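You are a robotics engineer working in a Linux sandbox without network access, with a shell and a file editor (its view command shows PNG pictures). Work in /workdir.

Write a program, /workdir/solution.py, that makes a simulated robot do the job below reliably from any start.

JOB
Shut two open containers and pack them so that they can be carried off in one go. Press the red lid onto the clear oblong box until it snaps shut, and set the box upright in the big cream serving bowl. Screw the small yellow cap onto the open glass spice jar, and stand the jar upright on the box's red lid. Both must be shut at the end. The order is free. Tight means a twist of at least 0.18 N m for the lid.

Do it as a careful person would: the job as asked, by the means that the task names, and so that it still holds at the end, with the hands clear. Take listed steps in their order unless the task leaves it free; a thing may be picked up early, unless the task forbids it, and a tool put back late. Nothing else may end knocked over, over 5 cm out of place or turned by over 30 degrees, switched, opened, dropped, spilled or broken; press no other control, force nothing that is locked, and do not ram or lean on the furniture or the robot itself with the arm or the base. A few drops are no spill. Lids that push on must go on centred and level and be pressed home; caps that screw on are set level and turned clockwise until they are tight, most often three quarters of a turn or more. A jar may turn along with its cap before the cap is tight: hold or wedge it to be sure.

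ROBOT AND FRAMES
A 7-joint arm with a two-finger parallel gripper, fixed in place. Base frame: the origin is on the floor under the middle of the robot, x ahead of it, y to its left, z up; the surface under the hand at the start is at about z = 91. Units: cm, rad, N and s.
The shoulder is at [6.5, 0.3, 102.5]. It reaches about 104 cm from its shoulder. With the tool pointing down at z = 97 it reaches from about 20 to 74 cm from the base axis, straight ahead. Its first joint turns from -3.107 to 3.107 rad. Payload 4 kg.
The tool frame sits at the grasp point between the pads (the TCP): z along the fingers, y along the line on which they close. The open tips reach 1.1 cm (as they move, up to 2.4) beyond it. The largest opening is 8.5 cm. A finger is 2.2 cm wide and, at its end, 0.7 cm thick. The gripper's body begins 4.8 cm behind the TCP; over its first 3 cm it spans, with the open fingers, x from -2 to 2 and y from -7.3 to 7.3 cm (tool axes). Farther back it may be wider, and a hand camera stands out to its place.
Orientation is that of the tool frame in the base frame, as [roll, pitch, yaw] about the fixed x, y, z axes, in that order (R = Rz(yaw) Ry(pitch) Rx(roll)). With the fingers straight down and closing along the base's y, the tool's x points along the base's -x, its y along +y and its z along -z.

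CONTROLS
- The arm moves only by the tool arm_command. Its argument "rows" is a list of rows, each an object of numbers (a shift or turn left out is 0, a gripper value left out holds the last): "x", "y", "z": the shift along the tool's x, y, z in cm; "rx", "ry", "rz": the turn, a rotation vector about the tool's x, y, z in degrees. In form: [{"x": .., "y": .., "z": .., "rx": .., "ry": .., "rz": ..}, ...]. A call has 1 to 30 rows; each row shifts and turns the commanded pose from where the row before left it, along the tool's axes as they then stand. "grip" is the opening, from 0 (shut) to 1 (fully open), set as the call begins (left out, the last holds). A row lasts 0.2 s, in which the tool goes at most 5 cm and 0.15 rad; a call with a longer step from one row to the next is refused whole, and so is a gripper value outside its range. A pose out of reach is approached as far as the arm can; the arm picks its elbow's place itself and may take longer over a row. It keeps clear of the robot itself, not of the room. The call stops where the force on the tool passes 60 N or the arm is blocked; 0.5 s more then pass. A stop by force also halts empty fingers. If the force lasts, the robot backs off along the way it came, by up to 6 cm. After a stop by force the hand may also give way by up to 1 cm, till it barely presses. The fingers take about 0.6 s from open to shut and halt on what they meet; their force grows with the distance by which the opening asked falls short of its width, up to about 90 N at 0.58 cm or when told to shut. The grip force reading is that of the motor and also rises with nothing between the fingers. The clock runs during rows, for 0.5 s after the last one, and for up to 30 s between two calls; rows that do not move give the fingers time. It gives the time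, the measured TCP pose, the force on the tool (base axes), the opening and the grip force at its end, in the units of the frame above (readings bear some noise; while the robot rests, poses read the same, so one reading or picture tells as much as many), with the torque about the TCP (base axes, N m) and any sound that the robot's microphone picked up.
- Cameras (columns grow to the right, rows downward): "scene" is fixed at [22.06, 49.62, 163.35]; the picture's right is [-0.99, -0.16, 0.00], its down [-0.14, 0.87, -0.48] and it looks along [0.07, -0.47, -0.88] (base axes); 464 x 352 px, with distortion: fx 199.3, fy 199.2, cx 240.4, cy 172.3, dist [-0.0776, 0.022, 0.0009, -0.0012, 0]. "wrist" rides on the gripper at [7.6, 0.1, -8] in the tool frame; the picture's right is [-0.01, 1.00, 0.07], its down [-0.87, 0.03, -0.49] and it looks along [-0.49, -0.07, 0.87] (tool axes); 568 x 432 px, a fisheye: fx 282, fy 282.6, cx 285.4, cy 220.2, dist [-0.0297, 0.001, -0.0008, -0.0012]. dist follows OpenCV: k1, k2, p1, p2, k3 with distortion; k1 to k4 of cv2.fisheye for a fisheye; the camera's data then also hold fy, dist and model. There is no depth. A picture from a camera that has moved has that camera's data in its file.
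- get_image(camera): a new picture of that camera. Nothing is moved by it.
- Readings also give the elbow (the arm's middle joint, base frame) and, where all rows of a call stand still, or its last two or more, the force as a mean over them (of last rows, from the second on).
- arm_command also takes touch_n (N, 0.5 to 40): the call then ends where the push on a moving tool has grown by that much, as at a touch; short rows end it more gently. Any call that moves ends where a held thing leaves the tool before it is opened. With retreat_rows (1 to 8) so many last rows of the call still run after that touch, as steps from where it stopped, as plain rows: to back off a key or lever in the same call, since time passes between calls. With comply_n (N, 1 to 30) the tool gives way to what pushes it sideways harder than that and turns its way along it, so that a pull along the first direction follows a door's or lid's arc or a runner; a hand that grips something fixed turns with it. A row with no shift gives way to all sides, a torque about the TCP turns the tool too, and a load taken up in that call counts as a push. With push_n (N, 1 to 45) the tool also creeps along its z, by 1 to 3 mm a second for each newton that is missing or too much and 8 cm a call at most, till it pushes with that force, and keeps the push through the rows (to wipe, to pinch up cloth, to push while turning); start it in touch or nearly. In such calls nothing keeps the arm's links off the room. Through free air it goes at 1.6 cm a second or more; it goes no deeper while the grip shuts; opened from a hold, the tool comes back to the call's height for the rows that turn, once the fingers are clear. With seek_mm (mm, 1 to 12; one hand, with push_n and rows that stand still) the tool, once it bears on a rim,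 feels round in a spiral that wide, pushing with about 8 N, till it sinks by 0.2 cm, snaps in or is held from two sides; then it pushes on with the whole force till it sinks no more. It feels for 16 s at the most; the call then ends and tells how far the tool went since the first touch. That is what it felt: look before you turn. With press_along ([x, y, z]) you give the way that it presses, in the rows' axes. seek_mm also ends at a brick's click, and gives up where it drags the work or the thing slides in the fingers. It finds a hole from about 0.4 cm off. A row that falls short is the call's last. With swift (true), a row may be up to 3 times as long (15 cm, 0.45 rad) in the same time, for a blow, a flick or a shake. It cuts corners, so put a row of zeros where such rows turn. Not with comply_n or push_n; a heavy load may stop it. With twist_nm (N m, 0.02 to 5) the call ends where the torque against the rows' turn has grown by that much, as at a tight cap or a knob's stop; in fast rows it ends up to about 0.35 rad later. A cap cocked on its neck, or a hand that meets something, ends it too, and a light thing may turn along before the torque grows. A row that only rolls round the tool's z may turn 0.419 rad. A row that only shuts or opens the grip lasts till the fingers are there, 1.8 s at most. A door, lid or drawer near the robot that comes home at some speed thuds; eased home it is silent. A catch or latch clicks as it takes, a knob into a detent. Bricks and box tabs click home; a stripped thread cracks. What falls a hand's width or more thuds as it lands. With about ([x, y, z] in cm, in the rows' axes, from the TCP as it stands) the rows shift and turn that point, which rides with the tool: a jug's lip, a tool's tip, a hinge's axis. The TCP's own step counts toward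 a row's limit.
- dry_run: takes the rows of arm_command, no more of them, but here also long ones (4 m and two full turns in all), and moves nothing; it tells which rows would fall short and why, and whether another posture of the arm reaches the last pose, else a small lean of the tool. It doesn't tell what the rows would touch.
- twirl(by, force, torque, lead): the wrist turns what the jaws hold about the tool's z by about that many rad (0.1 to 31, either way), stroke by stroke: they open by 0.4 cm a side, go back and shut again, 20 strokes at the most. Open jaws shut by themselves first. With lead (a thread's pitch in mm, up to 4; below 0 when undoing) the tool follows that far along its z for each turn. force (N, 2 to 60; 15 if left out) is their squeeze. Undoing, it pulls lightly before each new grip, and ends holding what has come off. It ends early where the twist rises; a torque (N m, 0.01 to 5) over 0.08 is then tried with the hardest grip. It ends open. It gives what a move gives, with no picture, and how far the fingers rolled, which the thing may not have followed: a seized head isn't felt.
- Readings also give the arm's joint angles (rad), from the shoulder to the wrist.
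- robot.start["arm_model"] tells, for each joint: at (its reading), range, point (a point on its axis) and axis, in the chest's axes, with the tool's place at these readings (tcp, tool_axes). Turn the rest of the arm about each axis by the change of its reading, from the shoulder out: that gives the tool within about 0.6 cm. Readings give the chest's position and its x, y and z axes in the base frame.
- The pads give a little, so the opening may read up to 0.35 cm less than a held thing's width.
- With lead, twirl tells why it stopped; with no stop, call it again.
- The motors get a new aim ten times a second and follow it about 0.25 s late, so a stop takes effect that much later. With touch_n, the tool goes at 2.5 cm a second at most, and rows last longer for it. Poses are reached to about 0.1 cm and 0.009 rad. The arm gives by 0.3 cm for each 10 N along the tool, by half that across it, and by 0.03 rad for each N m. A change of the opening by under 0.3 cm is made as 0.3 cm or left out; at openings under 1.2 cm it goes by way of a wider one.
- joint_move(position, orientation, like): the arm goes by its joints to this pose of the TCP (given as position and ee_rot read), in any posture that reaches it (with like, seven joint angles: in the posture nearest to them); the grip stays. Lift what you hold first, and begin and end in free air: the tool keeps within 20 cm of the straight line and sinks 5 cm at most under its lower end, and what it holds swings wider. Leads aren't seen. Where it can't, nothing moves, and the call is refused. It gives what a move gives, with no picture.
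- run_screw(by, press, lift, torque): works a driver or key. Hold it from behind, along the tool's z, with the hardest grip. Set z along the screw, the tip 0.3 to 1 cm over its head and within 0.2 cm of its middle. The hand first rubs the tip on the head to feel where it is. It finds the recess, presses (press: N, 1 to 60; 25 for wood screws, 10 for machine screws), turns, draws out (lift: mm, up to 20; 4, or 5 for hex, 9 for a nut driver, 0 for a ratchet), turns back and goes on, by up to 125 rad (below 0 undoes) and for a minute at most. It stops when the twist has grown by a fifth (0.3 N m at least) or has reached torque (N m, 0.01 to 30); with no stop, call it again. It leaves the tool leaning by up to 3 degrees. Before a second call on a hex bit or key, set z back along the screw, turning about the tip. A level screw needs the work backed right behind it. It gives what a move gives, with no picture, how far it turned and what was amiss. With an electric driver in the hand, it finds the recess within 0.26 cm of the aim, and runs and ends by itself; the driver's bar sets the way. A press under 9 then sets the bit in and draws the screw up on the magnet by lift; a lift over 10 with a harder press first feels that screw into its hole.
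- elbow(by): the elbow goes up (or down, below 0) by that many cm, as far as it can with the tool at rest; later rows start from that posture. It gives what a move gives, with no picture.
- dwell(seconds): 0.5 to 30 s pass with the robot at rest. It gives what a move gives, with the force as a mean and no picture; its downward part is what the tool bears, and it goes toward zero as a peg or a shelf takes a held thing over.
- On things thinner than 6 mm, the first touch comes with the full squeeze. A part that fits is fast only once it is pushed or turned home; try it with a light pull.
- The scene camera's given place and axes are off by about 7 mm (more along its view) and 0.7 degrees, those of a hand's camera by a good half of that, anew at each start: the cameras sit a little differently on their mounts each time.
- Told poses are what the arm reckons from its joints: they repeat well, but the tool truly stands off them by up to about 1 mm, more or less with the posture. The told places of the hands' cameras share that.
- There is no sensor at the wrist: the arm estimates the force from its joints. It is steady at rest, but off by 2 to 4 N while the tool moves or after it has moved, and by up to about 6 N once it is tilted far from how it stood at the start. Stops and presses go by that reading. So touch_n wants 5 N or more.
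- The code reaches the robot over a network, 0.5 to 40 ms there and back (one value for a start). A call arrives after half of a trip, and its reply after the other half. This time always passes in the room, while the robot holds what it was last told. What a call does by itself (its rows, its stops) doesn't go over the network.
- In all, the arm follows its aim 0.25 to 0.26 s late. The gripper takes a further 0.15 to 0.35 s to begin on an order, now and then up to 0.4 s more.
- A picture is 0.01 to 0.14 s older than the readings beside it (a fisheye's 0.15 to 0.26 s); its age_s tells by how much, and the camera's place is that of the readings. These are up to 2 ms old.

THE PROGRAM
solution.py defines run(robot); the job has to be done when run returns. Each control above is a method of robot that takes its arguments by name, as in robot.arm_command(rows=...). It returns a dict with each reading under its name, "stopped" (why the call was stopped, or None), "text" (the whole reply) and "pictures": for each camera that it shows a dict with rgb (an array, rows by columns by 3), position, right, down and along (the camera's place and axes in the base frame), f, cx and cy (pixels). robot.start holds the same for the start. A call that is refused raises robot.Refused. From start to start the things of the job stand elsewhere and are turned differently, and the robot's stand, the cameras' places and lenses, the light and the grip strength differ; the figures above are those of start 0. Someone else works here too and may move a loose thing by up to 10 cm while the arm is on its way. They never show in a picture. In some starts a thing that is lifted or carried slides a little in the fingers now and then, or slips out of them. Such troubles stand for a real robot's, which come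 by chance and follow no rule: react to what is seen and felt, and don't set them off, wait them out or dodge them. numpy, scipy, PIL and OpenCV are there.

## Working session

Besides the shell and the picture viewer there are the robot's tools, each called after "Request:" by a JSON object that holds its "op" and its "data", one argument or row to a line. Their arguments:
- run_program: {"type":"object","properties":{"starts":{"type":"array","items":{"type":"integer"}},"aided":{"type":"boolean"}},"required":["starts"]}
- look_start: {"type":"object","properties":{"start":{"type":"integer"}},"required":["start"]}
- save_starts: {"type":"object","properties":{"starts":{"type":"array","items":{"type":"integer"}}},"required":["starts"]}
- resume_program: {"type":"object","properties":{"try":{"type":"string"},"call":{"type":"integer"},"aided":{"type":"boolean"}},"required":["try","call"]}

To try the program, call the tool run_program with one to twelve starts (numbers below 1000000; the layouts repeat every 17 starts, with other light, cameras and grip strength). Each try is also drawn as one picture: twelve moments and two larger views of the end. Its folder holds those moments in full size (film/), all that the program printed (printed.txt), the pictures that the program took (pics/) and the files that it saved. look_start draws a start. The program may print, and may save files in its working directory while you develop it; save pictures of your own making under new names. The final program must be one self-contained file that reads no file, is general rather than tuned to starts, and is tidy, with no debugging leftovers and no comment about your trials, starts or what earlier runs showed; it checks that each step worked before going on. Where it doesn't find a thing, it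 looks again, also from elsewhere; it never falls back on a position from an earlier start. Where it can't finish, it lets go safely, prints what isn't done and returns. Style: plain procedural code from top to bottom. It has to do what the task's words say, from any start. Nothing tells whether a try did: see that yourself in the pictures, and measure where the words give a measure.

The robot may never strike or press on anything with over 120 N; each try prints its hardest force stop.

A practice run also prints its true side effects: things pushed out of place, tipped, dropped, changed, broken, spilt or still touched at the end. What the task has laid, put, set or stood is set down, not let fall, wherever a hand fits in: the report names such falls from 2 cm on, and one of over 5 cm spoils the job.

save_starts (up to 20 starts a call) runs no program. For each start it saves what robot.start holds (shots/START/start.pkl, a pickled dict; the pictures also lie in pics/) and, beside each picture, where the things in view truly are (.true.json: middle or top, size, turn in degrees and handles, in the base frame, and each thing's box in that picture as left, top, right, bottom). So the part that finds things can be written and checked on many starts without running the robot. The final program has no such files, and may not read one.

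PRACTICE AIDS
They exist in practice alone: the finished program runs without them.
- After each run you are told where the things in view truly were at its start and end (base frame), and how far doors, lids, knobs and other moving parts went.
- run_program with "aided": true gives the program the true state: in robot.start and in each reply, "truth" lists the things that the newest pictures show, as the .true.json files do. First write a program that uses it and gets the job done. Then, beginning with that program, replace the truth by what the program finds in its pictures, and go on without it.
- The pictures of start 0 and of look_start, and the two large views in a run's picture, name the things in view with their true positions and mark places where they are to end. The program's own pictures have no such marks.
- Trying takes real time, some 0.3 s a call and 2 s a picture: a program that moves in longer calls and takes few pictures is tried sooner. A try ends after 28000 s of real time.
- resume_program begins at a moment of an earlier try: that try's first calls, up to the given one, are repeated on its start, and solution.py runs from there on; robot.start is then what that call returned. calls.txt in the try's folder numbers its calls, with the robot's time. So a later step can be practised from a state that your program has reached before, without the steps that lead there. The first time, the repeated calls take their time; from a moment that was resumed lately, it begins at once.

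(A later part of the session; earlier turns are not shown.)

Request:
{"op": "run_program", "data": {
  "starts": [0,1,5,6],
  "aided": true
}}

```text
start 0: the program ran to its end; ended at 537 s after 372 calls; force stops 0; side effects: none; picture: runs/030_start0/film.png
truly, at the start (base frame, cm): food box middle [70.9, 6.1, 94.0], turned -81.0 degrees; serving bowl top [57.6, -26.8, 91.8], turned 74.0 degrees; cumin jar middle [50.4, 13.0, 96.0], turned -9.0 degrees; lid middle [49.5, 41.2, 92.8], turned -108.0 degrees; lid middle [47.0, -0.4, 91.9], turned -37.0 degrees; serving bowl middle [57.6, -26.8, 96.0], turned 74.0 degrees; pepper mill head middle [64.9, 25.2, 105.3], turned to 0.0 degrees (shut 0.0, open 360.0); salt shaker middle [68.6, 18.7, 95.4], turned -56.0 degrees; pepper mill middle [64.9, 25.2, 96.9], turned -47.0 degrees
truly, at the end (base frame, cm): food box middle [70.8, 6.5, 94.0], turned -78.0 degrees; serving bowl top [57.6, -26.8, 91.8], turned 74.0 degrees; cumin jar middle [50.3, 13.0, 96.0], turned -13.0 degrees; lid middle [70.8, 6.5, 96.9], turned -78.0 degrees; lid middle [47.0, -0.3, 91.9], turned -36.0 degrees; pepper mill head middle [64.9, 25.2, 105.3], turned to 0.0 degrees (shut 0.0, open 360.0); pepper mill middle [64.9, 25.2, 96.9], turned -47.0 degrees; salt shaker middle [68.6, 18.7, 95.4], turned -56.0 degrees; potato masher middle [71.2, 41.7, 94.0], turned 104.0 degrees; serving bowl middle [57.6, -26.8, 96.0], turned 74.0 degrees
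truly, parts that move: pepper mill head turns from 0 (shut) to 360 (open) degrees: 0 at the start, 0 to 0 on the way, 0 at the end; kitchen scale tare button slides from 0 (shut) to 2 (open) mm: -0 at the start, -0 to -0 on the way, -0 at the end; citrus press lever turns from 143 (shut) to 0 (open) degrees: -0 at the start, -0 to -0 on the way, -0 at the end
176.8 tcp [ 66.75   7.89 103.78]
   MOVED lid [71.1, 6.5, 99.9] -82.0 -> [71.0, 8.5, 100.9] -82.0 0 t 176.8 tcp [ 66.75   7.89 103.78]
   MOVED box [71.0, 8.5, 98.0] -82.0 -> [71.1, 4.5, 96.0] -82.0 0 t 178.0 tcp [ 66.9    3.91 101.76]
   MOVED lid [71.0, 8.5, 100.9] -82.0 -> [71.2, 4.5, 98.9] -82.0 0 t 178.0 tcp [ 66.9    3.91 101.76]
   MOVED box [71.1, 4.5, 96.0] -82.0 -> [71.0, 8.5, 98.1] -82.0 0 t 179.1 tcp [ 66.78   7.92 103.87]
   MOVED lid [71.2, 4.5, 98.9] -82.0 -> [71.0, 8.5, 101.0] -82.0 0 t 179.1 tcp [ 66.78   7.92 103.87]
   MOVED box [71.0, 8.5, 98.1] -82.0 -> [71.0, 4.4, 95.9] -82.0 0 t 180.4 tcp [ 66.76   3.84 101.71]
   MOVED lid [71.0, 8.5, 101.0] -82.0 -> [71.0, 4.4, 98.8] -82.0 0 t 180.4 tcp [ 66.76   3.84 101.71]
   MOVED box [71.0, 4.4, 95.9] -82.0 -> [71.1, 8.5, 98.1] -82.0 0 t 181.7 tcp [ 66.84   7.91 103.82]
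   MOVED lid [71.0, 4.4, 98.8] -82.0 -> [71.1, 8.5, 101.0] -82.0 0 t 181.7 tcp [ 66.84   7.91 103.82]
   MOVED box [71.1, 8.5, 98.1] -82.0 -> [71.0, 4.5, 96.1] -82.0 0 t 182.8 tcp [ 66.78   3.91 101.89]
   MOVED lid [71.1, 8.5, 101.0] -82.0 -> [71.1, 4.5, 99.0] -82.0 0 t 182.8 tcp [ 66.78   3.91 101.89]
   MOVED box [71.0, 4.5, 96.1] -82.0 -> [71.1, 6.5, 96.9] -82.0 0 t 183.8 tcp [ 66.81   5.91 102.71]
   MOVED lid [71.1, 4.5, 99.0] -82.0 -> [71.1, 6.5, 99.8] -82.0 0 t 183.8 tcp [ 66.81   5.91 102.71]
   MOVED box [70.2, 6.3, 97.1] -81.0 -> [71.1, 8.5, 98.0] -81.0 0 t 216.5 tcp [ 66.81   8.   103.74]
   MOVED lid [70.2, 6.3, 100.0] -81.0 -> [71.1, 8.5, 100.9] -81.0 0 t 216.5 tcp [ 66.81   8.   103.74]
   MOVED box [71.1, 8.5, 98.0] -81.0 -> [71.2, 4.5, 96.0] -81.0 0 t 217.7 tcp [ 66.96   3.96 101.77]
   MOVED lid [71.1, 8.5, 100.9] -81.0 -> [71.2, 4.5, 98.9] -81.0 0 t 217.7 tcp [ 66.96   3.96 101.77]
   MOVED box [71.2, 4.5, 96.0] -81.0 -> [71.1, 8.6, 98.0] -81.0 0 t 219.1 tcp [ 66.81   8.08 103.8 ]
   MOVED lid [71.2, 4.5, 98.9] -81.0 -> [71.1, 8.6, 101.0] -81.0 0 t 219.1 tcp [ 66.81   8.08 103.8 ]
   MOVED box [71.1, 8.6, 98.0] -81.0 -> [71.2, 4.5, 96.0] -81.0 0 t 220.4 tcp [ 66.93   3.97 101.81]
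   MOVED lid [71.1, 8.6, 101.0] -81.0 -> [71.2, 4.5, 98.9] -81.0 0 t 220.4 tcp [ 66.93   3.97 101.81]
   MOVED box [71.2, 4.5, 96.0] -81.0 -> [71.1, 8.6, 98.0] -81.0 0 t 221.7 tcp [ 66.82   8.07 103.74]
   MOVED lid [71.2, 4.5, 98.9] -81.0 -> [71.1, 8.6, 100.9] -81.0 0 t 221.7 tcp [ 66.82   8.07 103.74]
   MOVED box [71.1, 8.6, 98.0] -81.0 -> [71.2, 4.5, 96.1] -81.0 0 t 222.8 tcp [ 66.91   3.96 101.84]
end t 536.7 pictures 29 cpu 13

start 1: the program ran to its end; ended at 449 s after 323 calls; force stops 0; side effects: cumin jar tipped; picture: runs/030_start1/film.png
truly, at the start (base frame, cm): food box middle [46.9, -0.8, 93.9], turned -48.0 degrees; serving bowl top [48.7, -35.9, 91.6], turned 86.0 degrees; cumin jar middle [72.9, -30.3, 95.8], turned 149.0 degrees; lid middle [48.8, 18.6, 92.7], turned -56.0 degrees; salt shaker middle [64.8, 4.8, 95.2], turned -116.0 degrees; pepper mill head middle [74.0, 10.7, 105.2], turned to 0.0 degrees (shut 0.0, open 360.0); pepper mill middle [74.0, 10.7, 96.8], turned -69.0 degrees; lid middle [45.5, -17.3, 91.7], turned -106.0 degrees; potato masher middle [79.0, 31.4, 93.8], turned 72.0 degrees
truly, at the end (base frame, cm): food box middle [47.1, -0.1, 93.9], turned -38.0 degrees; serving bowl top [48.7, -35.9, 91.6], turned 86.0 degrees; cumin jar middle [72.6, -30.4, 93.0], turned 74.0 degrees; lid middle [47.1, -0.1, 96.8], turned -38.0 degrees; peeled avocado half middle [82.5, -30.3, 92.8]; peeled avocado half middle [87.1, -27.7, 94.9]; avocado chunk middle [86.7, -32.0, 93.5]; peeled avocado half middle [86.2, -23.8, 92.8]; green chilli piece middle [88.3, -32.8, 95.2]; tomato piece middle [88.2, -34.3, 95.3]; tomato piece middle [88.7, -31.9, 95.2]; tomato piece middle [88.9, -33.2, 95.8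]; tomato piece middle [89.6, -30.5, 95.3]; peeled avocado half middle [87.1, -36.7, 92.8]; green chilli piece middle [89.4, -35.0, 95.9]; clear food tub middle [89.3, -30.2, 94.4], turned -93.0 degrees
truly, parts that move: pepper mill head turns from 0 (shut) to 360 (open) degrees: 0 at the start, 0 to 0 on the way, 0 at the end; citrus press lever turns from 143 (shut) to 0 (open) degrees: -0 at the start, -0 to -0 on the way, -0 at the end
8  103.65]
   MOVED lid [46.9, 0.0, 99.7] -48.0 -> [46.9, 2.1, 100.8] -48.0 0 t 159.4 tcp [ 43.73  -0.8  103.65]
   MOVED box [46.9, 2.0, 97.8] -48.0 -> [46.8, -2.0, 95.8] -48.0 0 t 160.5 tcp [ 43.64  -4.9  101.63]
   MOVED lid [46.9, 2.1, 100.8] -48.0 -> [46.8, -2.0, 98.7] -48.0 0 t 160.5 tcp [ 43.64  -4.9  101.63]
   MOVED box [46.8, -2.0, 95.8] -48.0 -> [46.9, 2.1, 97.9] -48.0 0 t 161.8 tcp [ 43.68  -0.77 103.73]
   MOVED lid [46.8, -2.0, 98.7] -48.0 -> [46.9, 2.1, 100.8] -48.0 0 t 161.8 tcp [ 43.68  -0.77 103.73]
   MOVED box [46.9, 2.1, 97.9] -48.0 -> [46.9, -2.0, 95.8] -48.0 0 t 163.3 tcp [ 43.76  -4.84 101.65]
   MOVED lid [46.9, 2.1, 100.8] -48.0 -> [47.0, -2.0, 98.8] -48.0 0 t 163.3 tcp [ 43.76  -4.84 101.65]
   MOVED box [46.9, -2.0, 95.8] -48.0 -> [46.9, 2.1, 98.0] -48.0 0 t 164.4 tcp [ 43.69  -0.79 103.78]
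   MOVED lid [47.0, -2.0, 98.8] -48.0 -> [46.9, 2.1, 100.9] -48.0 0 t 164.4 tcp [ 43.69  -0.79 103.78]
   MOVED box [46.9, 2.1, 98.0] -48.0 -> [46.9, -2.1, 95.8] -48.0 0 t 165.7 tcp [ 43.69  -4.95 101.61]
   MOVED lid [46.9, 2.1, 100.9] -48.0 -> [46.9, -2.1, 98.7] -48.0 0 t 165.7 tcp [ 43.69  -4.95 101.61]
   MOVED box [46.9, -2.1, 95.8] -48.0 -> [46.8, 0.1, 96.9] -48.0 0 t 166.6 tcp [ 43.6   -2.79 102.69]
   MOVED lid [46.9, -2.1, 98.7] -48.0 -> [46.8, 0.1, 99.8] -48.0 0 t 166.6 tcp [ 43.6   -2.79 102.69]
   MOVED box [46.3, -0.7, 96.8] -43.0 -> [46.8, 2.1, 97.9] -43.0 0 t 199.8 tcp [ 43.94  -1.12 103.78]
   MOVED lid [46.3, -0.7, 99.8] -43.0 -> [46.8, 2.1, 100.8] -43.0 0 t 199.8 tcp [ 43.94  -1.12 103.78]
   MOVED box [46.8, 2.1, 97.9] -43.0 -> [46.9, -2.1, 95.7] -43.0 0 t 201.1 tcp [ 44.05  -5.28 101.6 ]
   MOVED lid [46.8, 2.1, 100.8] -43.0 -> [46.9, -2.1, 98.7] -43.0 0 t 201.1 tcp [ 44.05  -5.28 101.6 ]
   MOVED box [46.9, -2.1, 95.7] -43.0 -> [46.8, 2.0, 97.9] -43.0 0 t 202.4 tcp [ 43.9   -1.2  103.75]
   MOVED lid [46.9, -2.1, 98.7] -43.0 -> [46.8, 2.0, 100.8] -43.0 0 t 202.4 tcp [ 43.9   -1.2  103.75]
   MOVED box [46.8, 2.0, 97.9] -43.0 -> [47.0, -2.0, 95.8] -43.0 0 t 203.7 tcp [ 44.09  -5.25 101.62]
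   MOVED lid [46.8, 2.0, 100.8] -43.0 -> [47.0, -2.0, 98.7] -43.0 0 t 203.7 tcp [ 44.09  -5.25 101.62]
   MOVED box [47.0, -2.0, 95.8] -43.0 -> [46.8, 2.0, 97.9] -43.0 0 t 205.0 tcp [ 43.94  -1.16 103.72]
   MOVED lid [47.0, -2.0, 98.7] -43.0 -> [46.8, 2.0, 100.8] -43.0 0 t 205.0 tcp [ 43.94  -1.16 103.72]
   MOVED box [46.8, 2.0, 97.9] -43.0 -> [46.9, -2.1, 95.9] -43.0 0 t 206.3 tcp [ 44.01  -5.27 101.74]
end t 448.9 pictures 28 cpu 13

start 5: the program ran to its end; ended at 543 s after 367 calls; force stops 0; side effects: food box tipped; picture: runs/030_start5/film.png
truly, at the start (base frame, cm): food box middle [54.8, 5.7, 94.8], turned -145.0 degrees; serving bowl top [50.1, -36.1, 92.6], turned 98.0 degrees; cumin jar middle [64.6, -15.3, 96.8], turned 79.0 degrees; lid middle [51.0, 25.7, 93.6], turned -66.0 degrees; serving bowl middle [50.1, -36.1, 96.8], turned 98.0 degrees; lid middle [53.9, -9.4, 92.7], turned -78.0 degrees
truly, at the end (base frame, cm): food box middle [49.1, -2.4, 96.0], turned -147.0 degrees; serving bowl top [50.1, -36.1, 92.6], turned 98.0 degrees; cumin jar middle [64.7, -15.3, 96.8], turned 75.0 degrees; lid middle [50.6, -4.8, 96.7], turned -147.0 degrees; lid middle [53.9, -9.9, 92.7], turned -76.0 degrees; salt shaker middle [70.7, 5.0, 96.2], turned -132.0 degrees; serving bowl middle [50.1, -36.1, 96.8], turned 98.0 degrees; peeled avocado half middle [86.1, -22.9, 93.7]; pepper mill head middle [71.4, 13.7, 106.1], turned to 0.0 degrees (shut 0.0, open 360.0); peeled avocado half middle [89.5, -16.2, 93.7]; pepper mill middle [71.4, 13.7, 97.7], turned -105.0 degrees; peeled avocado half middle [90.6, -20.0, 95.8]; avocado chunk middle [90.5, -24.3, 94.4]; sponge middle [73.5, -43.9, 93.4]; green chilli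 piece middle [92.1, -25.1, 96.2]; tomato piece middle [92.5, -24.1, 96.2]
truly, parts that move: pepper mill head turns from 0 (shut) to 360 (open) degrees: 0 at the start, 0 to 0 on the way, 0 at the end; kitchen scale tare button slides from 0 (shut) to 2 (open) mm: -0 at the start, -0 to -0 on the way, -0 at the end; citrus press lever turns from 143 (shut) to 0 (open) degrees: -0 at the start, -0 to -0 on the way, -0 at the end
.0 0 t 201.9 tcp [ 54.55  -4.3  104.71]
   MOVED lid [52.5, -3.1, 100.7] -145.0 -> [52.1, -0.7, 101.7] -145.0 0 t 201.9 tcp [ 54.55  -4.3  104.71]
   MOVED box [52.1, -0.7, 98.8] -145.0 -> [52.2, -4.7, 96.8] -145.0 0 t 203.0 tcp [ 54.65  -8.34 102.7 ]
   MOVED lid [52.1, -0.7, 101.7] -145.0 -> [52.2, -4.7, 99.7] -145.0 0 t 203.0 tcp [ 54.65  -8.34 102.7 ]
   MOVED box [52.2, -4.7, 96.8] -145.0 -> [52.2, -0.6, 99.0] -145.0 0 t 204.4 tcp [ 54.59  -4.18 104.88]
   MOVED lid [52.2, -4.7, 99.7] -145.0 -> [52.2, -0.6, 101.9] -145.0 0 t 204.4 tcp [ 54.59  -4.18 104.88]
   MOVED box [52.2, -0.6, 99.0] -145.0 -> [52.2, -4.8, 96.8] -145.0 0 t 205.7 tcp [ 54.63  -8.35 102.7 ]
   MOVED lid [52.2, -0.6, 101.9] -145.0 -> [52.2, -4.8, 99.7] -145.0 0 t 205.7 tcp [ 54.63  -8.35 102.7 ]
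   MOVED box [52.2, -4.8, 96.8] -145.0 -> [52.2, -0.6, 98.9] -145.0 0 t 207.0 tcp [ 54.6   -4.24 104.83]
   MOVED lid [52.2, -4.8, 99.7] -145.0 -> [52.2, -0.7, 101.8] -145.0 0 t 207.0 tcp [ 54.6   -4.24 104.83]
   MOVED box [52.2, -0.6, 98.9] -145.0 -> [52.2, -4.7, 96.9] -145.0 0 t 208.4 tcp [ 54.63  -8.33 102.78]
   MOVED lid [52.2, -0.7, 101.8] -145.0 -> [52.2, -4.7, 99.8] -145.0 0 t 208.4 tcp [ 54.63  -8.33 102.78]
   MOVED box [52.2, -4.7, 96.9] -145.0 -> [52.3, -2.7, 97.9] -145.0 0 t 209.3 tcp [ 54.66  -6.28 103.82]
   MOVED lid [52.2, -4.7, 99.8] -145.0 -> [52.2, -2.7, 100.8] -145.0 0 t 209.3 tcp [ 54.66  -6.28 103.82]
   MOVED box [52.1, -2.7, 97.8] -145.0 -> [52.2, -0.7, 98.8] -145.0 0 t 220.3 tcp [ 54.71  -4.21 104.84]
   MOVED lid [52.1, -2.7, 100.7] -145.0 -> [52.2, -0.7, 101.7] -145.0 0 t 220.3 tcp [ 54.71  -4.21 104.84]
   MOVED box [52.2, -0.7, 98.8] -145.0 -> [52.3, -4.7, 96.7] -145.0 0 t 221.5 tcp [ 54.74  -8.25 102.7 ]
   MOVED lid [52.2, -0.7, 101.7] -145.0 -> [52.3, -4.7, 99.6] -145.0 0 t 221.5 tcp [ 54.74  -8.25 102.7 ]
   MOVED box [52.3, -4.7, 96.7] -145.0 -> [52.2, -0.6, 98.9] -145.0 0 t 222.8 tcp [ 54.63  -4.11 104.91]
   MOVED lid [52.3, -4.7, 99.6] -145.0 -> [52.2, -0.6, 101.8] -145.0 0 t 222.8 tcp [ 54.63  -4.11 104.91]
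   MOVED box [52.2, -0.6, 98.9] -145.0 -> [52.2, -4.7, 96.8] -145.0 0 t 224.1 tcp [ 54.63  -8.24 102.79]
   MOVED lid [52.2, -0.6, 101.8] -145.0 -> [52.2, -4.7, 99.7] -145.0 0 t 224.1 tcp [ 54.63  -8.24 102.79]
   MOVED box [52.2, -4.7, 96.8] -145.0 -> [52.2, -0.7, 98.9] -145.0 0 t 225.5 tcp [ 54.7   -4.26 104.88]
   MOVED lid [52.2, -4.7, 99.7] -145.0 -> [52.2, -0.7, 101.8] -145.0 0 t 225.5 tcp [ 54.7   -4.26 104.88]
end t 543.2 pictures 33 cpu 17

start 6: the program ran to its end; ended at 508 s after 356 calls; force stops 0; side effects: none; picture: runs/030_start6/film.png
truly, at the start (base frame, cm): food box middle [60.1, -0.6, 93.2], turned 87.0 degrees; serving bowl top [55.8, -30.0, 91.0], turned -6.0 degrees; cumin jar middle [47.3, 7.7, 95.2], turned 43.0 degrees; lid middle [59.5, 25.9, 92.0], turned -55.0 degrees; serving bowl middle [55.8, -30.0, 95.2], turned -6.0 degrees; lid middle [48.4, -12.1, 91.1], turned -80.0 degrees
truly, at the end (base frame, cm): food box middle [60.5, -1.1, 93.2], turned 85.0 degrees; cumin jar middle [47.3, 7.6, 95.2], turned 43.0 degrees; lid middle [60.5, -1.1, 96.1], turned 85.0 degrees; lid middle [48.2, -12.0, 91.1], turned -85.0 degrees; salt shaker middle [76.1, 6.9, 94.6], turned -58.0 degrees; pepper mill head middle [79.9, 16.2, 104.5], turned to 0.0 degrees (shut 0.0, open 360.0); pepper mill middle [79.9, 16.2, 96.1], turned -47.0 degrees; serving bowl middle [55.8, -30.0, 95.2], turned -6.0 degrees
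truly, parts that move: pepper mill head turns from 0 (shut) to 360 (open) degrees: 0 at the start, 0 to 0 on the way, 0 at the end; citrus press lever turns from 143 (shut) to 0 (open) degrees: -0 at the start, -0 to -0 on the way, -0 at the end
> [60.9, 0.9, 96.8] 87.0 5 t 163.8 tcp [ 64.89   0.67 103.06]
   MOVED lid [60.5, -1.2, 98.7] 87.0 -> [60.7, 0.9, 99.7] 87.0 5 t 163.8 tcp [ 64.89   0.67 103.06]
   MOVED box [60.9, 0.9, 96.8] 87.0 -> [60.8, -3.2, 94.8] 87.0 5 t 164.9 tcp [ 64.81  -3.36 101.03]
   MOVED lid [60.7, 0.9, 99.7] 87.0 -> [60.6, -3.1, 97.7] 87.0 5 t 164.9 tcp [ 64.81  -3.36 101.03]
   MOVED box [60.8, -3.2, 94.8] 87.0 -> [60.8, 0.8, 96.8] 87.0 5 t 166.0 tcp [ 64.79   0.62 103.06]
   MOVED lid [60.6, -3.1, 97.7] 87.0 -> [60.6, 0.8, 99.7] 87.0 5 t 166.0 tcp [ 64.79   0.62 103.06]
   MOVED box [60.8, 0.8, 96.8] 87.0 -> [60.9, -3.1, 94.8] 87.0 5 t 167.3 tcp [ 64.81  -3.36 101.06]
   MOVED lid [60.6, 0.8, 99.7] 87.0 -> [60.6, -3.1, 97.7] 87.0 5 t 167.3 tcp [ 64.81  -3.36 101.06]
   MOVED box [60.9, -3.1, 94.8] 87.0 -> [60.9, 0.8, 96.8] 87.0 5 t 168.4 tcp [ 64.85   0.65 103.1 ]
   MOVED lid [60.6, -3.1, 97.7] 87.0 -> [60.6, 0.9, 99.7] 87.0 5 t 168.4 tcp [ 64.85   0.65 103.1 ]
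   MOVED box [60.9, 0.8, 96.8] 87.0 -> [60.8, -3.2, 94.7] 87.0 5 t 169.5 tcp [ 64.79  -3.38 100.99]
   MOVED lid [60.6, 0.9, 99.7] 87.0 -> [60.6, -3.2, 97.6] 87.0 5 t 169.5 tcp [ 64.79  -3.38 100.99]
   MOVED box [60.8, -3.2, 94.7] 87.0 -> [60.9, -1.1, 95.9] 87.0 5 t 170.4 tcp [ 64.86  -1.32 102.17]
   MOVED lid [60.6, -3.2, 97.6] 87.0 -> [60.6, -1.1, 98.8] 87.0 5 t 170.4 tcp [ 64.86  -1.32 102.17]
   MOVED box [60.4, -1.1, 96.2] 87.0 -> [60.6, 0.8, 97.2] 87.0 0 t 181.5 tcp [ 64.85   0.58 103.07]
   MOVED lid [60.4, -1.1, 99.2] 87.0 -> [60.6, 0.8, 100.1] 87.0 0 t 181.5 tcp [ 64.85   0.58 103.07]
   MOVED box [60.6, 0.8, 97.2] 87.0 -> [60.5, -3.1, 95.2] 87.0 0 t 182.6 tcp [ 64.82  -3.33 101.02]
   MOVED lid [60.6, 0.8, 100.1] 87.0 -> [60.5, -3.1, 98.1] 87.0 0 t 182.6 tcp [ 64.82  -3.33 101.02]
   MOVED box [60.5, -3.1, 95.2] 87.0 -> [60.5, 0.8, 97.2] 87.0 0 t 183.7 tcp [ 64.8    0.61 103.11]
   MOVED lid [60.5, -3.1, 98.1] 87.0 -> [60.5, 0.8, 100.2] 87.0 0 t 183.7 tcp [ 64.8    0.61 103.11]
   MOVED box [60.5, 0.8, 97.2] 87.0 -> [60.6, -3.1, 95.2] 87.0 0 t 184.8 tcp [ 64.85  -3.33 101.04]
   MOVED lid [60.5, 0.8, 100.2] 87.0 -> [60.5, -3.1, 98.1] 87.0 0 t 184.8 tcp [ 64.85  -3.33 101.04]
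   MOVED box [60.6, -3.1, 95.2] 87.0 -> [60.5, 0.9, 97.3] 87.0 0 t 185.9 tcp [ 64.78   0.66 103.12]
   MOVED lid [60.5, -3.1, 98.1] 87.0 -> [60.5, 0.9, 100.2] 87.0 0 t 185.9 tcp [ 64.78   0.66 103.12]
   MOVED box [60.5, 0.9, 97.3] 87.0 -> [60.5, -3.2, 95.2] 87.0 0 t 187.2 tcp [ 64.83  -3.45 101.03]
end t 508.4 pictures 27 cpu 13
```

```bash
cd /workdir && wc -l src/*.py dev/*.py && grep RES runs/030_start*/printed.txt
```

```text
   134 src/1_head.py
   278 src/2_vision.py
   175 src/3_motion.py
   144 src/4_look.py
   466 src/5_job.py
    84 dev/base.py
    33 dev/cal.py
    37 dev/collect.py
    14 dev/data.py
    37 dev/e1.py
    76 dev/hook.py
    14 dev/kin.py
    10 dev/mont.py
    32 dev/off.py
   367 dev/old_5_job.py
    35 dev/t1.py
     6 dev/t2.py
    16 dev/t3.py
    11 dev/t4.py
    17 dev/t5.py
    16 dev/t6.py
    18 dev/t7.py
    25 dev/x1.py
    51 dev/x2.py
    32 dev/x3.py
    52 dev/x4.py
  2180 total
runs/030_start0/printed.txt:RES lid 1.1 2.9/0 2.9/0 F7 w1.20 | 2.8/0 2.8/0 2.9/0 2.9/0 2.9/0 2.9/0 2.8/0
runs/030_start0/printed.txt:RES lid 1.05 2.9/0 2.9/0 F18 w1.20 | LOST w0.99
runs/030_start0/printed.txt:RES lid 1.0 2.9/0 2.9/0 F13 w1.20 | 2.9/0 2.8/0 2.9/0 2.9/0 2.8/0 2.8/0 2.9/0
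runs/030_start0/printed.txt:RES lid 1.1 2.9/0 2.9/0 F4 w1.20 | 3.4/5 5.9/0 4.9/0 4.9/0 5.0/0 5.8/0 3.3/0
runs/030_start0/printed.txt:RES lid 1.05 2.9/0 2.9/0 F10 w1.20 | 2.8/0 2.9/0 2.9/0 2.9/0 2.8/0 2.9/0 2.9/0
runs/030_start0/printed.txt:RES lid 1.0 2.9/0 3.0/0 F35 w1.20 | 3.0/0 2.9/0 2.9/0 3.0/0 3.0/0 3.0/0 2.9/0
runs/030_start0/printed.txt:RES lid 1.1 2.9/0 2.9/0 F6 w1.20 | 2.8/0 2.9/0 2.8/0 2.9/1 2.8/1 2.9/1 2.9/1
runs/030_start0/printed.txt:RES lid 1.05 2.8/0 2.9/0 F35 w1.20 | LOST w1.05
runs/030_start0/printed.txt:RES lid 1.0 2.9/0 2.9/0 F13 w1.20 | 2.9/0 2.8/0 2.9/0 2.8/0 2.9/0 2.9/0 2.9/0
runs/030_start0/printed.txt:RES cap 3.8 1.6/0 1.7/0 F2 w3.87 | 1.7/0 1.7/0 1.7/0 1.7/0 1.6/0 1.7/0 1.7/0
runs/030_start0/printed.txt:RES cap 3.7 1.6/0 1.6/0 F14 w3.87 | 1.6/0 1.6/0 1.7/0 1.7/0 1.7/0 1.5/0 1.6/0
runs/030_start0/printed.txt:RES cap 3.8 1.7/0 1.7/0 F2 w3.87 | 1.6/0 1.7/0 1.7/0 1.7/0 1.7/0 1.7/0 1.6/0
runs/030_start0/printed.txt:RES cap 3.7 1.6/0 1.6/0 F24 w3.87 | 1.6/0 1.6/0 1.6/0 1.6/0 1.7/0 1.7/0 1.7/0
runs/030_start0/printed.txt:RES jar 4.15 1.1/0 1.1/0 F16 w4.29 | 1.2/0 2.0/0 1.9/0 1.9/0 2.1/0 2.1/0 2.1/0
runs/030_start0/printed.txt:RES jar 4.05 1.1/0 1.1/0 F26 w4.29 | 1.1/0 1.1/0 1.1/0 1.1/0 1.0/0 1.1/0 1.1/0
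runs/030_start0/printed.txt:RES jar 4.15 1.1/0 1.1/0 F11 w4.29 | 1.0/0 1.1/0 1.1/0 1.0/0 1.1/0 1.1/0 1.1/0
runs/030_start0/printed.txt:RES jar 4.05 1.1/0 1.1/0 F26 w4.29 | 1.1/0 1.1/0 1.2/0 1.1/0 1.1/0 1.1/0 1.1/0
runs/030_start1/printed.txt:RES lid 1.1 2.9/0 2.9/0 F6 w1.20 | 2.9/0 2.9/0 2.9/0 2.8/0 2.9/0 2.9/0 2.8/0
runs/030_start1/printed.txt:RES lid 1.05 2.9/0 2.9/0 F46 w1.20 | LOST w2.00
runs/030_start1/printed.txt:RES lid 1.0 2.9/0 2.9/0 F12 w1.20 | 2.9/0 2.9/0 2.9/0 2.9/0 2.9/0 2.9/0 2.9/1
runs/030_start1/printed.txt:RES lid 1.1 2.9/0 2.9/0 F3 w1.20 | 3.1/4 3.3/5 4.4/1 4.8/0 4.8/0 6.0/0 3.2/0
runs/030_start1/printed.txt:RES lid 1.05 2.8/0 2.9/0 F10 w1.20 | 2.9/0 2.9/0 2.9/0 2.9/0 2.9/0 2.9/0 2.9/0
runs/030_start1/printed.txt:RES lid 1.0 2.8/0 2.8/0 F35 w1.20 | 2.9/0 2.9/0 2.8/0 2.9/0 2.9/0 2.8/0 2.9/0
runs/030_start1/printed.txt:RES lid 1.1 2.9/0 2.9/0 F6 w1.20 | 2.9/0 2.8/0 2.8/0 2.9/0 2.9/0 2.9/0 2.8/0
runs/030_start1/printed.txt:RES lid 1.05 2.9/0 2.9/0 F19 w1.20 | 2.9/0 2.9/0 2.9/0 2.9/0 2.9/0 2.9/0 2.9/0
runs/030_start1/printed.txt:RES lid 1.0 2.9/0 2.9/0 F34 w1.20 | 2.9/0 2.9/0 2.9/0 2.9/0 2.9/0 2.9/0 2.9/0
runs/030_start1/printed.txt:RES cap 3.8 1.7/0 1.6/0 F5 w3.88 | 1.6/0 1.6/0 1.7/0 1.6/0 1.7/0 1.6/0 1.6/0
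runs/030_start1/printed.txt:RES cap 3.7 1.7/0 1.6/0 F24 w3.88 | 1.7/0 1.6/0 1.6/0 1.7/0 1.7/0 1.7/0 1.7/0
runs/030_start1/printed.txt:RES cap 3.8 1.7/0 1.6/0 F7 w3.92 | 1.6/0 1.6/0 1.7/0 1.7/0 1.7/0 1.6/0 1.6/0
runs/030_start1/printed.txt:RES cap 3.7 1.8/0 1.7/0 F15 w3.92 | 1.7/0 1.7/0 1.8/0 1.8/0 1.7/0 1.7/0 1.7/0
runs/030_start1/printed.txt:RES jar 4.15 1.2/0 1.1/0 F0 w4.16 | 1.2/2 1.2/3 1.3/7 1.8/25 1.8/27 1.9/27 3.8/90
runs/030_start1/printed.txt:RES tilted
runs/030_start5/printed.txt:RES lid 1.1 3.0/0 3.1/0 F4 w1.20 | 3.6/5 6.1/0 5.0/0 5.0/0 5.0/0 6.2/0 3.4/0
runs/030_start5/printed.txt:RES lid 1.05 3.1/0 3.1/0 F20 w1.20 | 3.0/0 3.0/0 3.0/0 3.0/0 3.0/0 3.0/0 3.1/0
runs/030_start5/printed.txt:RES lid 1.0 3.0/0 3.1/0 F22 w1.20 | 3.1/0 3.1/0 3.1/0 3.1/0 3.2/0 3.1/0 3.1/0
runs/030_start5/printed.txt:RES lid 1.1 3.0/0 3.0/0 F2 w1.48 | 3.5/6 LOST w1.29
runs/030_start5/printed.txt:RES lid 1.05 3.1/0 3.0/0 F21 w1.20 | 3.0/0 3.1/0 3.1/0 3.0/0 3.0/0 3.0/0 3.1/0
runs/030_start5/printed.txt:RES lid 1.0 3.1/0 3.2/0 F20 w1.20 | 3.1/0 3.1/0 3.2/0 3.1/0 3.2/0 3.1/0 3.1/0
runs/030_start5/printed.txt:RES lid 1.1 3.1/0 3.1/0 F2 w1.20 | 3.5/6 6.2/0 5.1/0 5.1/0 5.0/0 6.3/0 3.4/0
runs/030_start5/printed.txt:RES lid 1.05 3.0/0 3.0/0 F22 w1.20 | 3.0/0 3.0/0 3.0/0 3.0/0 3.0/0 3.1/0 3.1/0
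runs/030_start5/printed.txt:RES lid 1.0 3.1/0 3.1/0 F21 w1.20 | 3.1/0 3.0/0 3.1/0 3.0/0 3.1/0 3.1/0 3.1/0
runs/030_start5/printed.txt:RES cap 3.8 1.8/0 1.6/0 F4 w3.89 | 1.7/0 1.7/0 1.7/0 1.7/0 1.7/0 1.6/0 1.7/0
runs/030_start5/printed.txt:RES cap 3.7 1.7/0 1.7/0 F17 w3.89 | 1.7/0 1.7/0 1.7/0 1.7/0 1.7/1 1.7/0 1.8/0
runs/030_start5/printed.txt:RES cap 3.8 1.7/0 1.7/0 F2 w3.89 | 1.7/0 1.7/0 1.7/0 1.7/0 1.7/0 1.7/0 1.7/0
runs/030_start5/printed.txt:RES cap 3.7 1.8/0 1.8/0 F16 w3.89 | 1.7/0 1.8/0 1.8/0 1.8/0 1.9/0 1.7/0 1.8/0
runs/030_start5/printed.txt:RES jar 4.15 1.2/0 1.3/0 F16 w4.28 | 1.3/0 1.3/0 1.3/0 1.3/0 1.3/0 1.3/0 1.2/0
runs/030_start5/printed.txt:RES jar 4.05 1.2/0 1.2/0 F16 w4.28 | 1.2/0 1.2/0 1.3/0 1.3/0 1.2/0 1.2/0 1.3/0
runs/030_start5/printed.txt:RES jar 4.15 1.3/0 1.3/0 F16 w4.28 | 1.3/0 1.3/0 1.3/0 1.3/0 1.3/0 1.4/0 1.5/0
runs/030_start5/printed.txt:RES jar 4.05 1.2/0 1.2/0 F16 w4.28 | 1.2/0 1.3/0 1.3/0 1.3/0 1.2/0 1.3/0 1.3/0
runs/030_start6/printed.txt:RES lid 1.1 2.9/0 3.0/0 F6 w1.20 | 3.2/3 3.3/4 3.3/5 3.4/5 3.4/5 3.4/5 3.1/1
runs/030_start6/printed.txt:RES lid 1.05 2.9/0 3.0/0 F28 w1.20 | 3.0/0 2.9/0 2.9/0 2.9/0 2.9/0 3.0/0 3.0/0
runs/030_start6/printed.txt:RES lid 1.0 3.0/0 3.0/0 F14 w1.20 | 2.9/0 2.9/0 3.0/0 2.9/0 2.9/0 3.0/0 3.0/0
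runs/030_start6/printed.txt:RES lid 1.1 2.9/0 3.0/0 F3 w1.20 | 3.4/5 5.9/0 5.0/0 4.9/0 5.0/0 6.0/0 3.3/0
runs/030_start6/printed.txt:RES lid 1.05 2.9/0 3.0/0 F28 w1.20 | 2.9/0 3.0/0 2.9/0 2.9/0 2.9/0 3.0/0 2.9/0
runs/030_start6/printed.txt:RES lid 1.0 2.9/0 3.0/0 F16 w1.20 | 3.0/0 2.9/0 2.9/0 2.9/0 3.0/0 2.9/0 2.9/0
runs/030_start6/printed.txt:RES lid 1.1 3.0/0 3.0/0 F4 w1.20 | 3.5/6 6.1/0 4.8/0 4.8/0 4.9/0 6.0/0 3.3/0
runs/030_start6/printed.txt:RES lid 1.05 3.0/0 3.0/0 F72 w1.20 | 3.0/0 3.0/0 3.0/0 2.9/0 3.0/0 3.0/0 2.9/0
runs/030_start6/printed.txt:RES lid 1.0 2.9/0 3.0/0 F14 w1.20 | 2.9/0 3.0/1 2.9/1 2.9/0 2.9/0 3.0/0 2.9/0
runs/030_start6/printed.txt:RES cap 3.8 1.7/0 1.7/0 F3 w3.91 | 1.7/0 1.8/0 1.7/0 1.8/0 1.8/0 1.8/0 1.7/0
runs/030_start6/printed.txt:RES cap 3.7 1.7/0 1.7/0 F12 w3.91 | 1.8/0 1.7/0 1.8/0 1.8/0 1.7/0 1.8/0 1.7/0
runs/030_start6/printed.txt:RES cap 3.8 1.7/0 1.7/0 F2 w3.91 | 1.7/0 1.7/0 1.7/0 1.7/0 1.7/0 1.7/0 1.8/0
runs/030_start6/printed.txt:RES cap 3.7 1.7/0 1.7/0 F20 w3.91 | 1.7/0 1.8/0 1.8/0 1.7/0 1.7/0 1.7/0 1.7/0
runs/030_start6/printed.txt:RES jar 4.15 1.1/0 1.1/0 F10 w4.27 | 1.1/0 1.2/0 1.1/0 1.1/0 1.1/0 1.2/0 1.1/0
runs/030_start6/printed.txt:RES jar 4.05 1.1/0 1.1/0 F15 w4.27 | 1.1/0 1.1/0 1.1/0 1.1/0 1.1/0 1.1/0 1.1/0
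runs/030_start6/printed.txt:RES jar 4.15 1.1/0 1.1/0 F20 w4.27 | 1.1/0 1.1/0 1.1/0 1.1/0 1.1/0 1.1/0 1.1/0
runs/030_start6/printed.txt:RES jar 4.05 1.2/0 1.3/0 F15 w4.27 | 1.3/0 1.3/0 1.2/0 1.2/0 1.2/0 1.2/0 1.2/0
```

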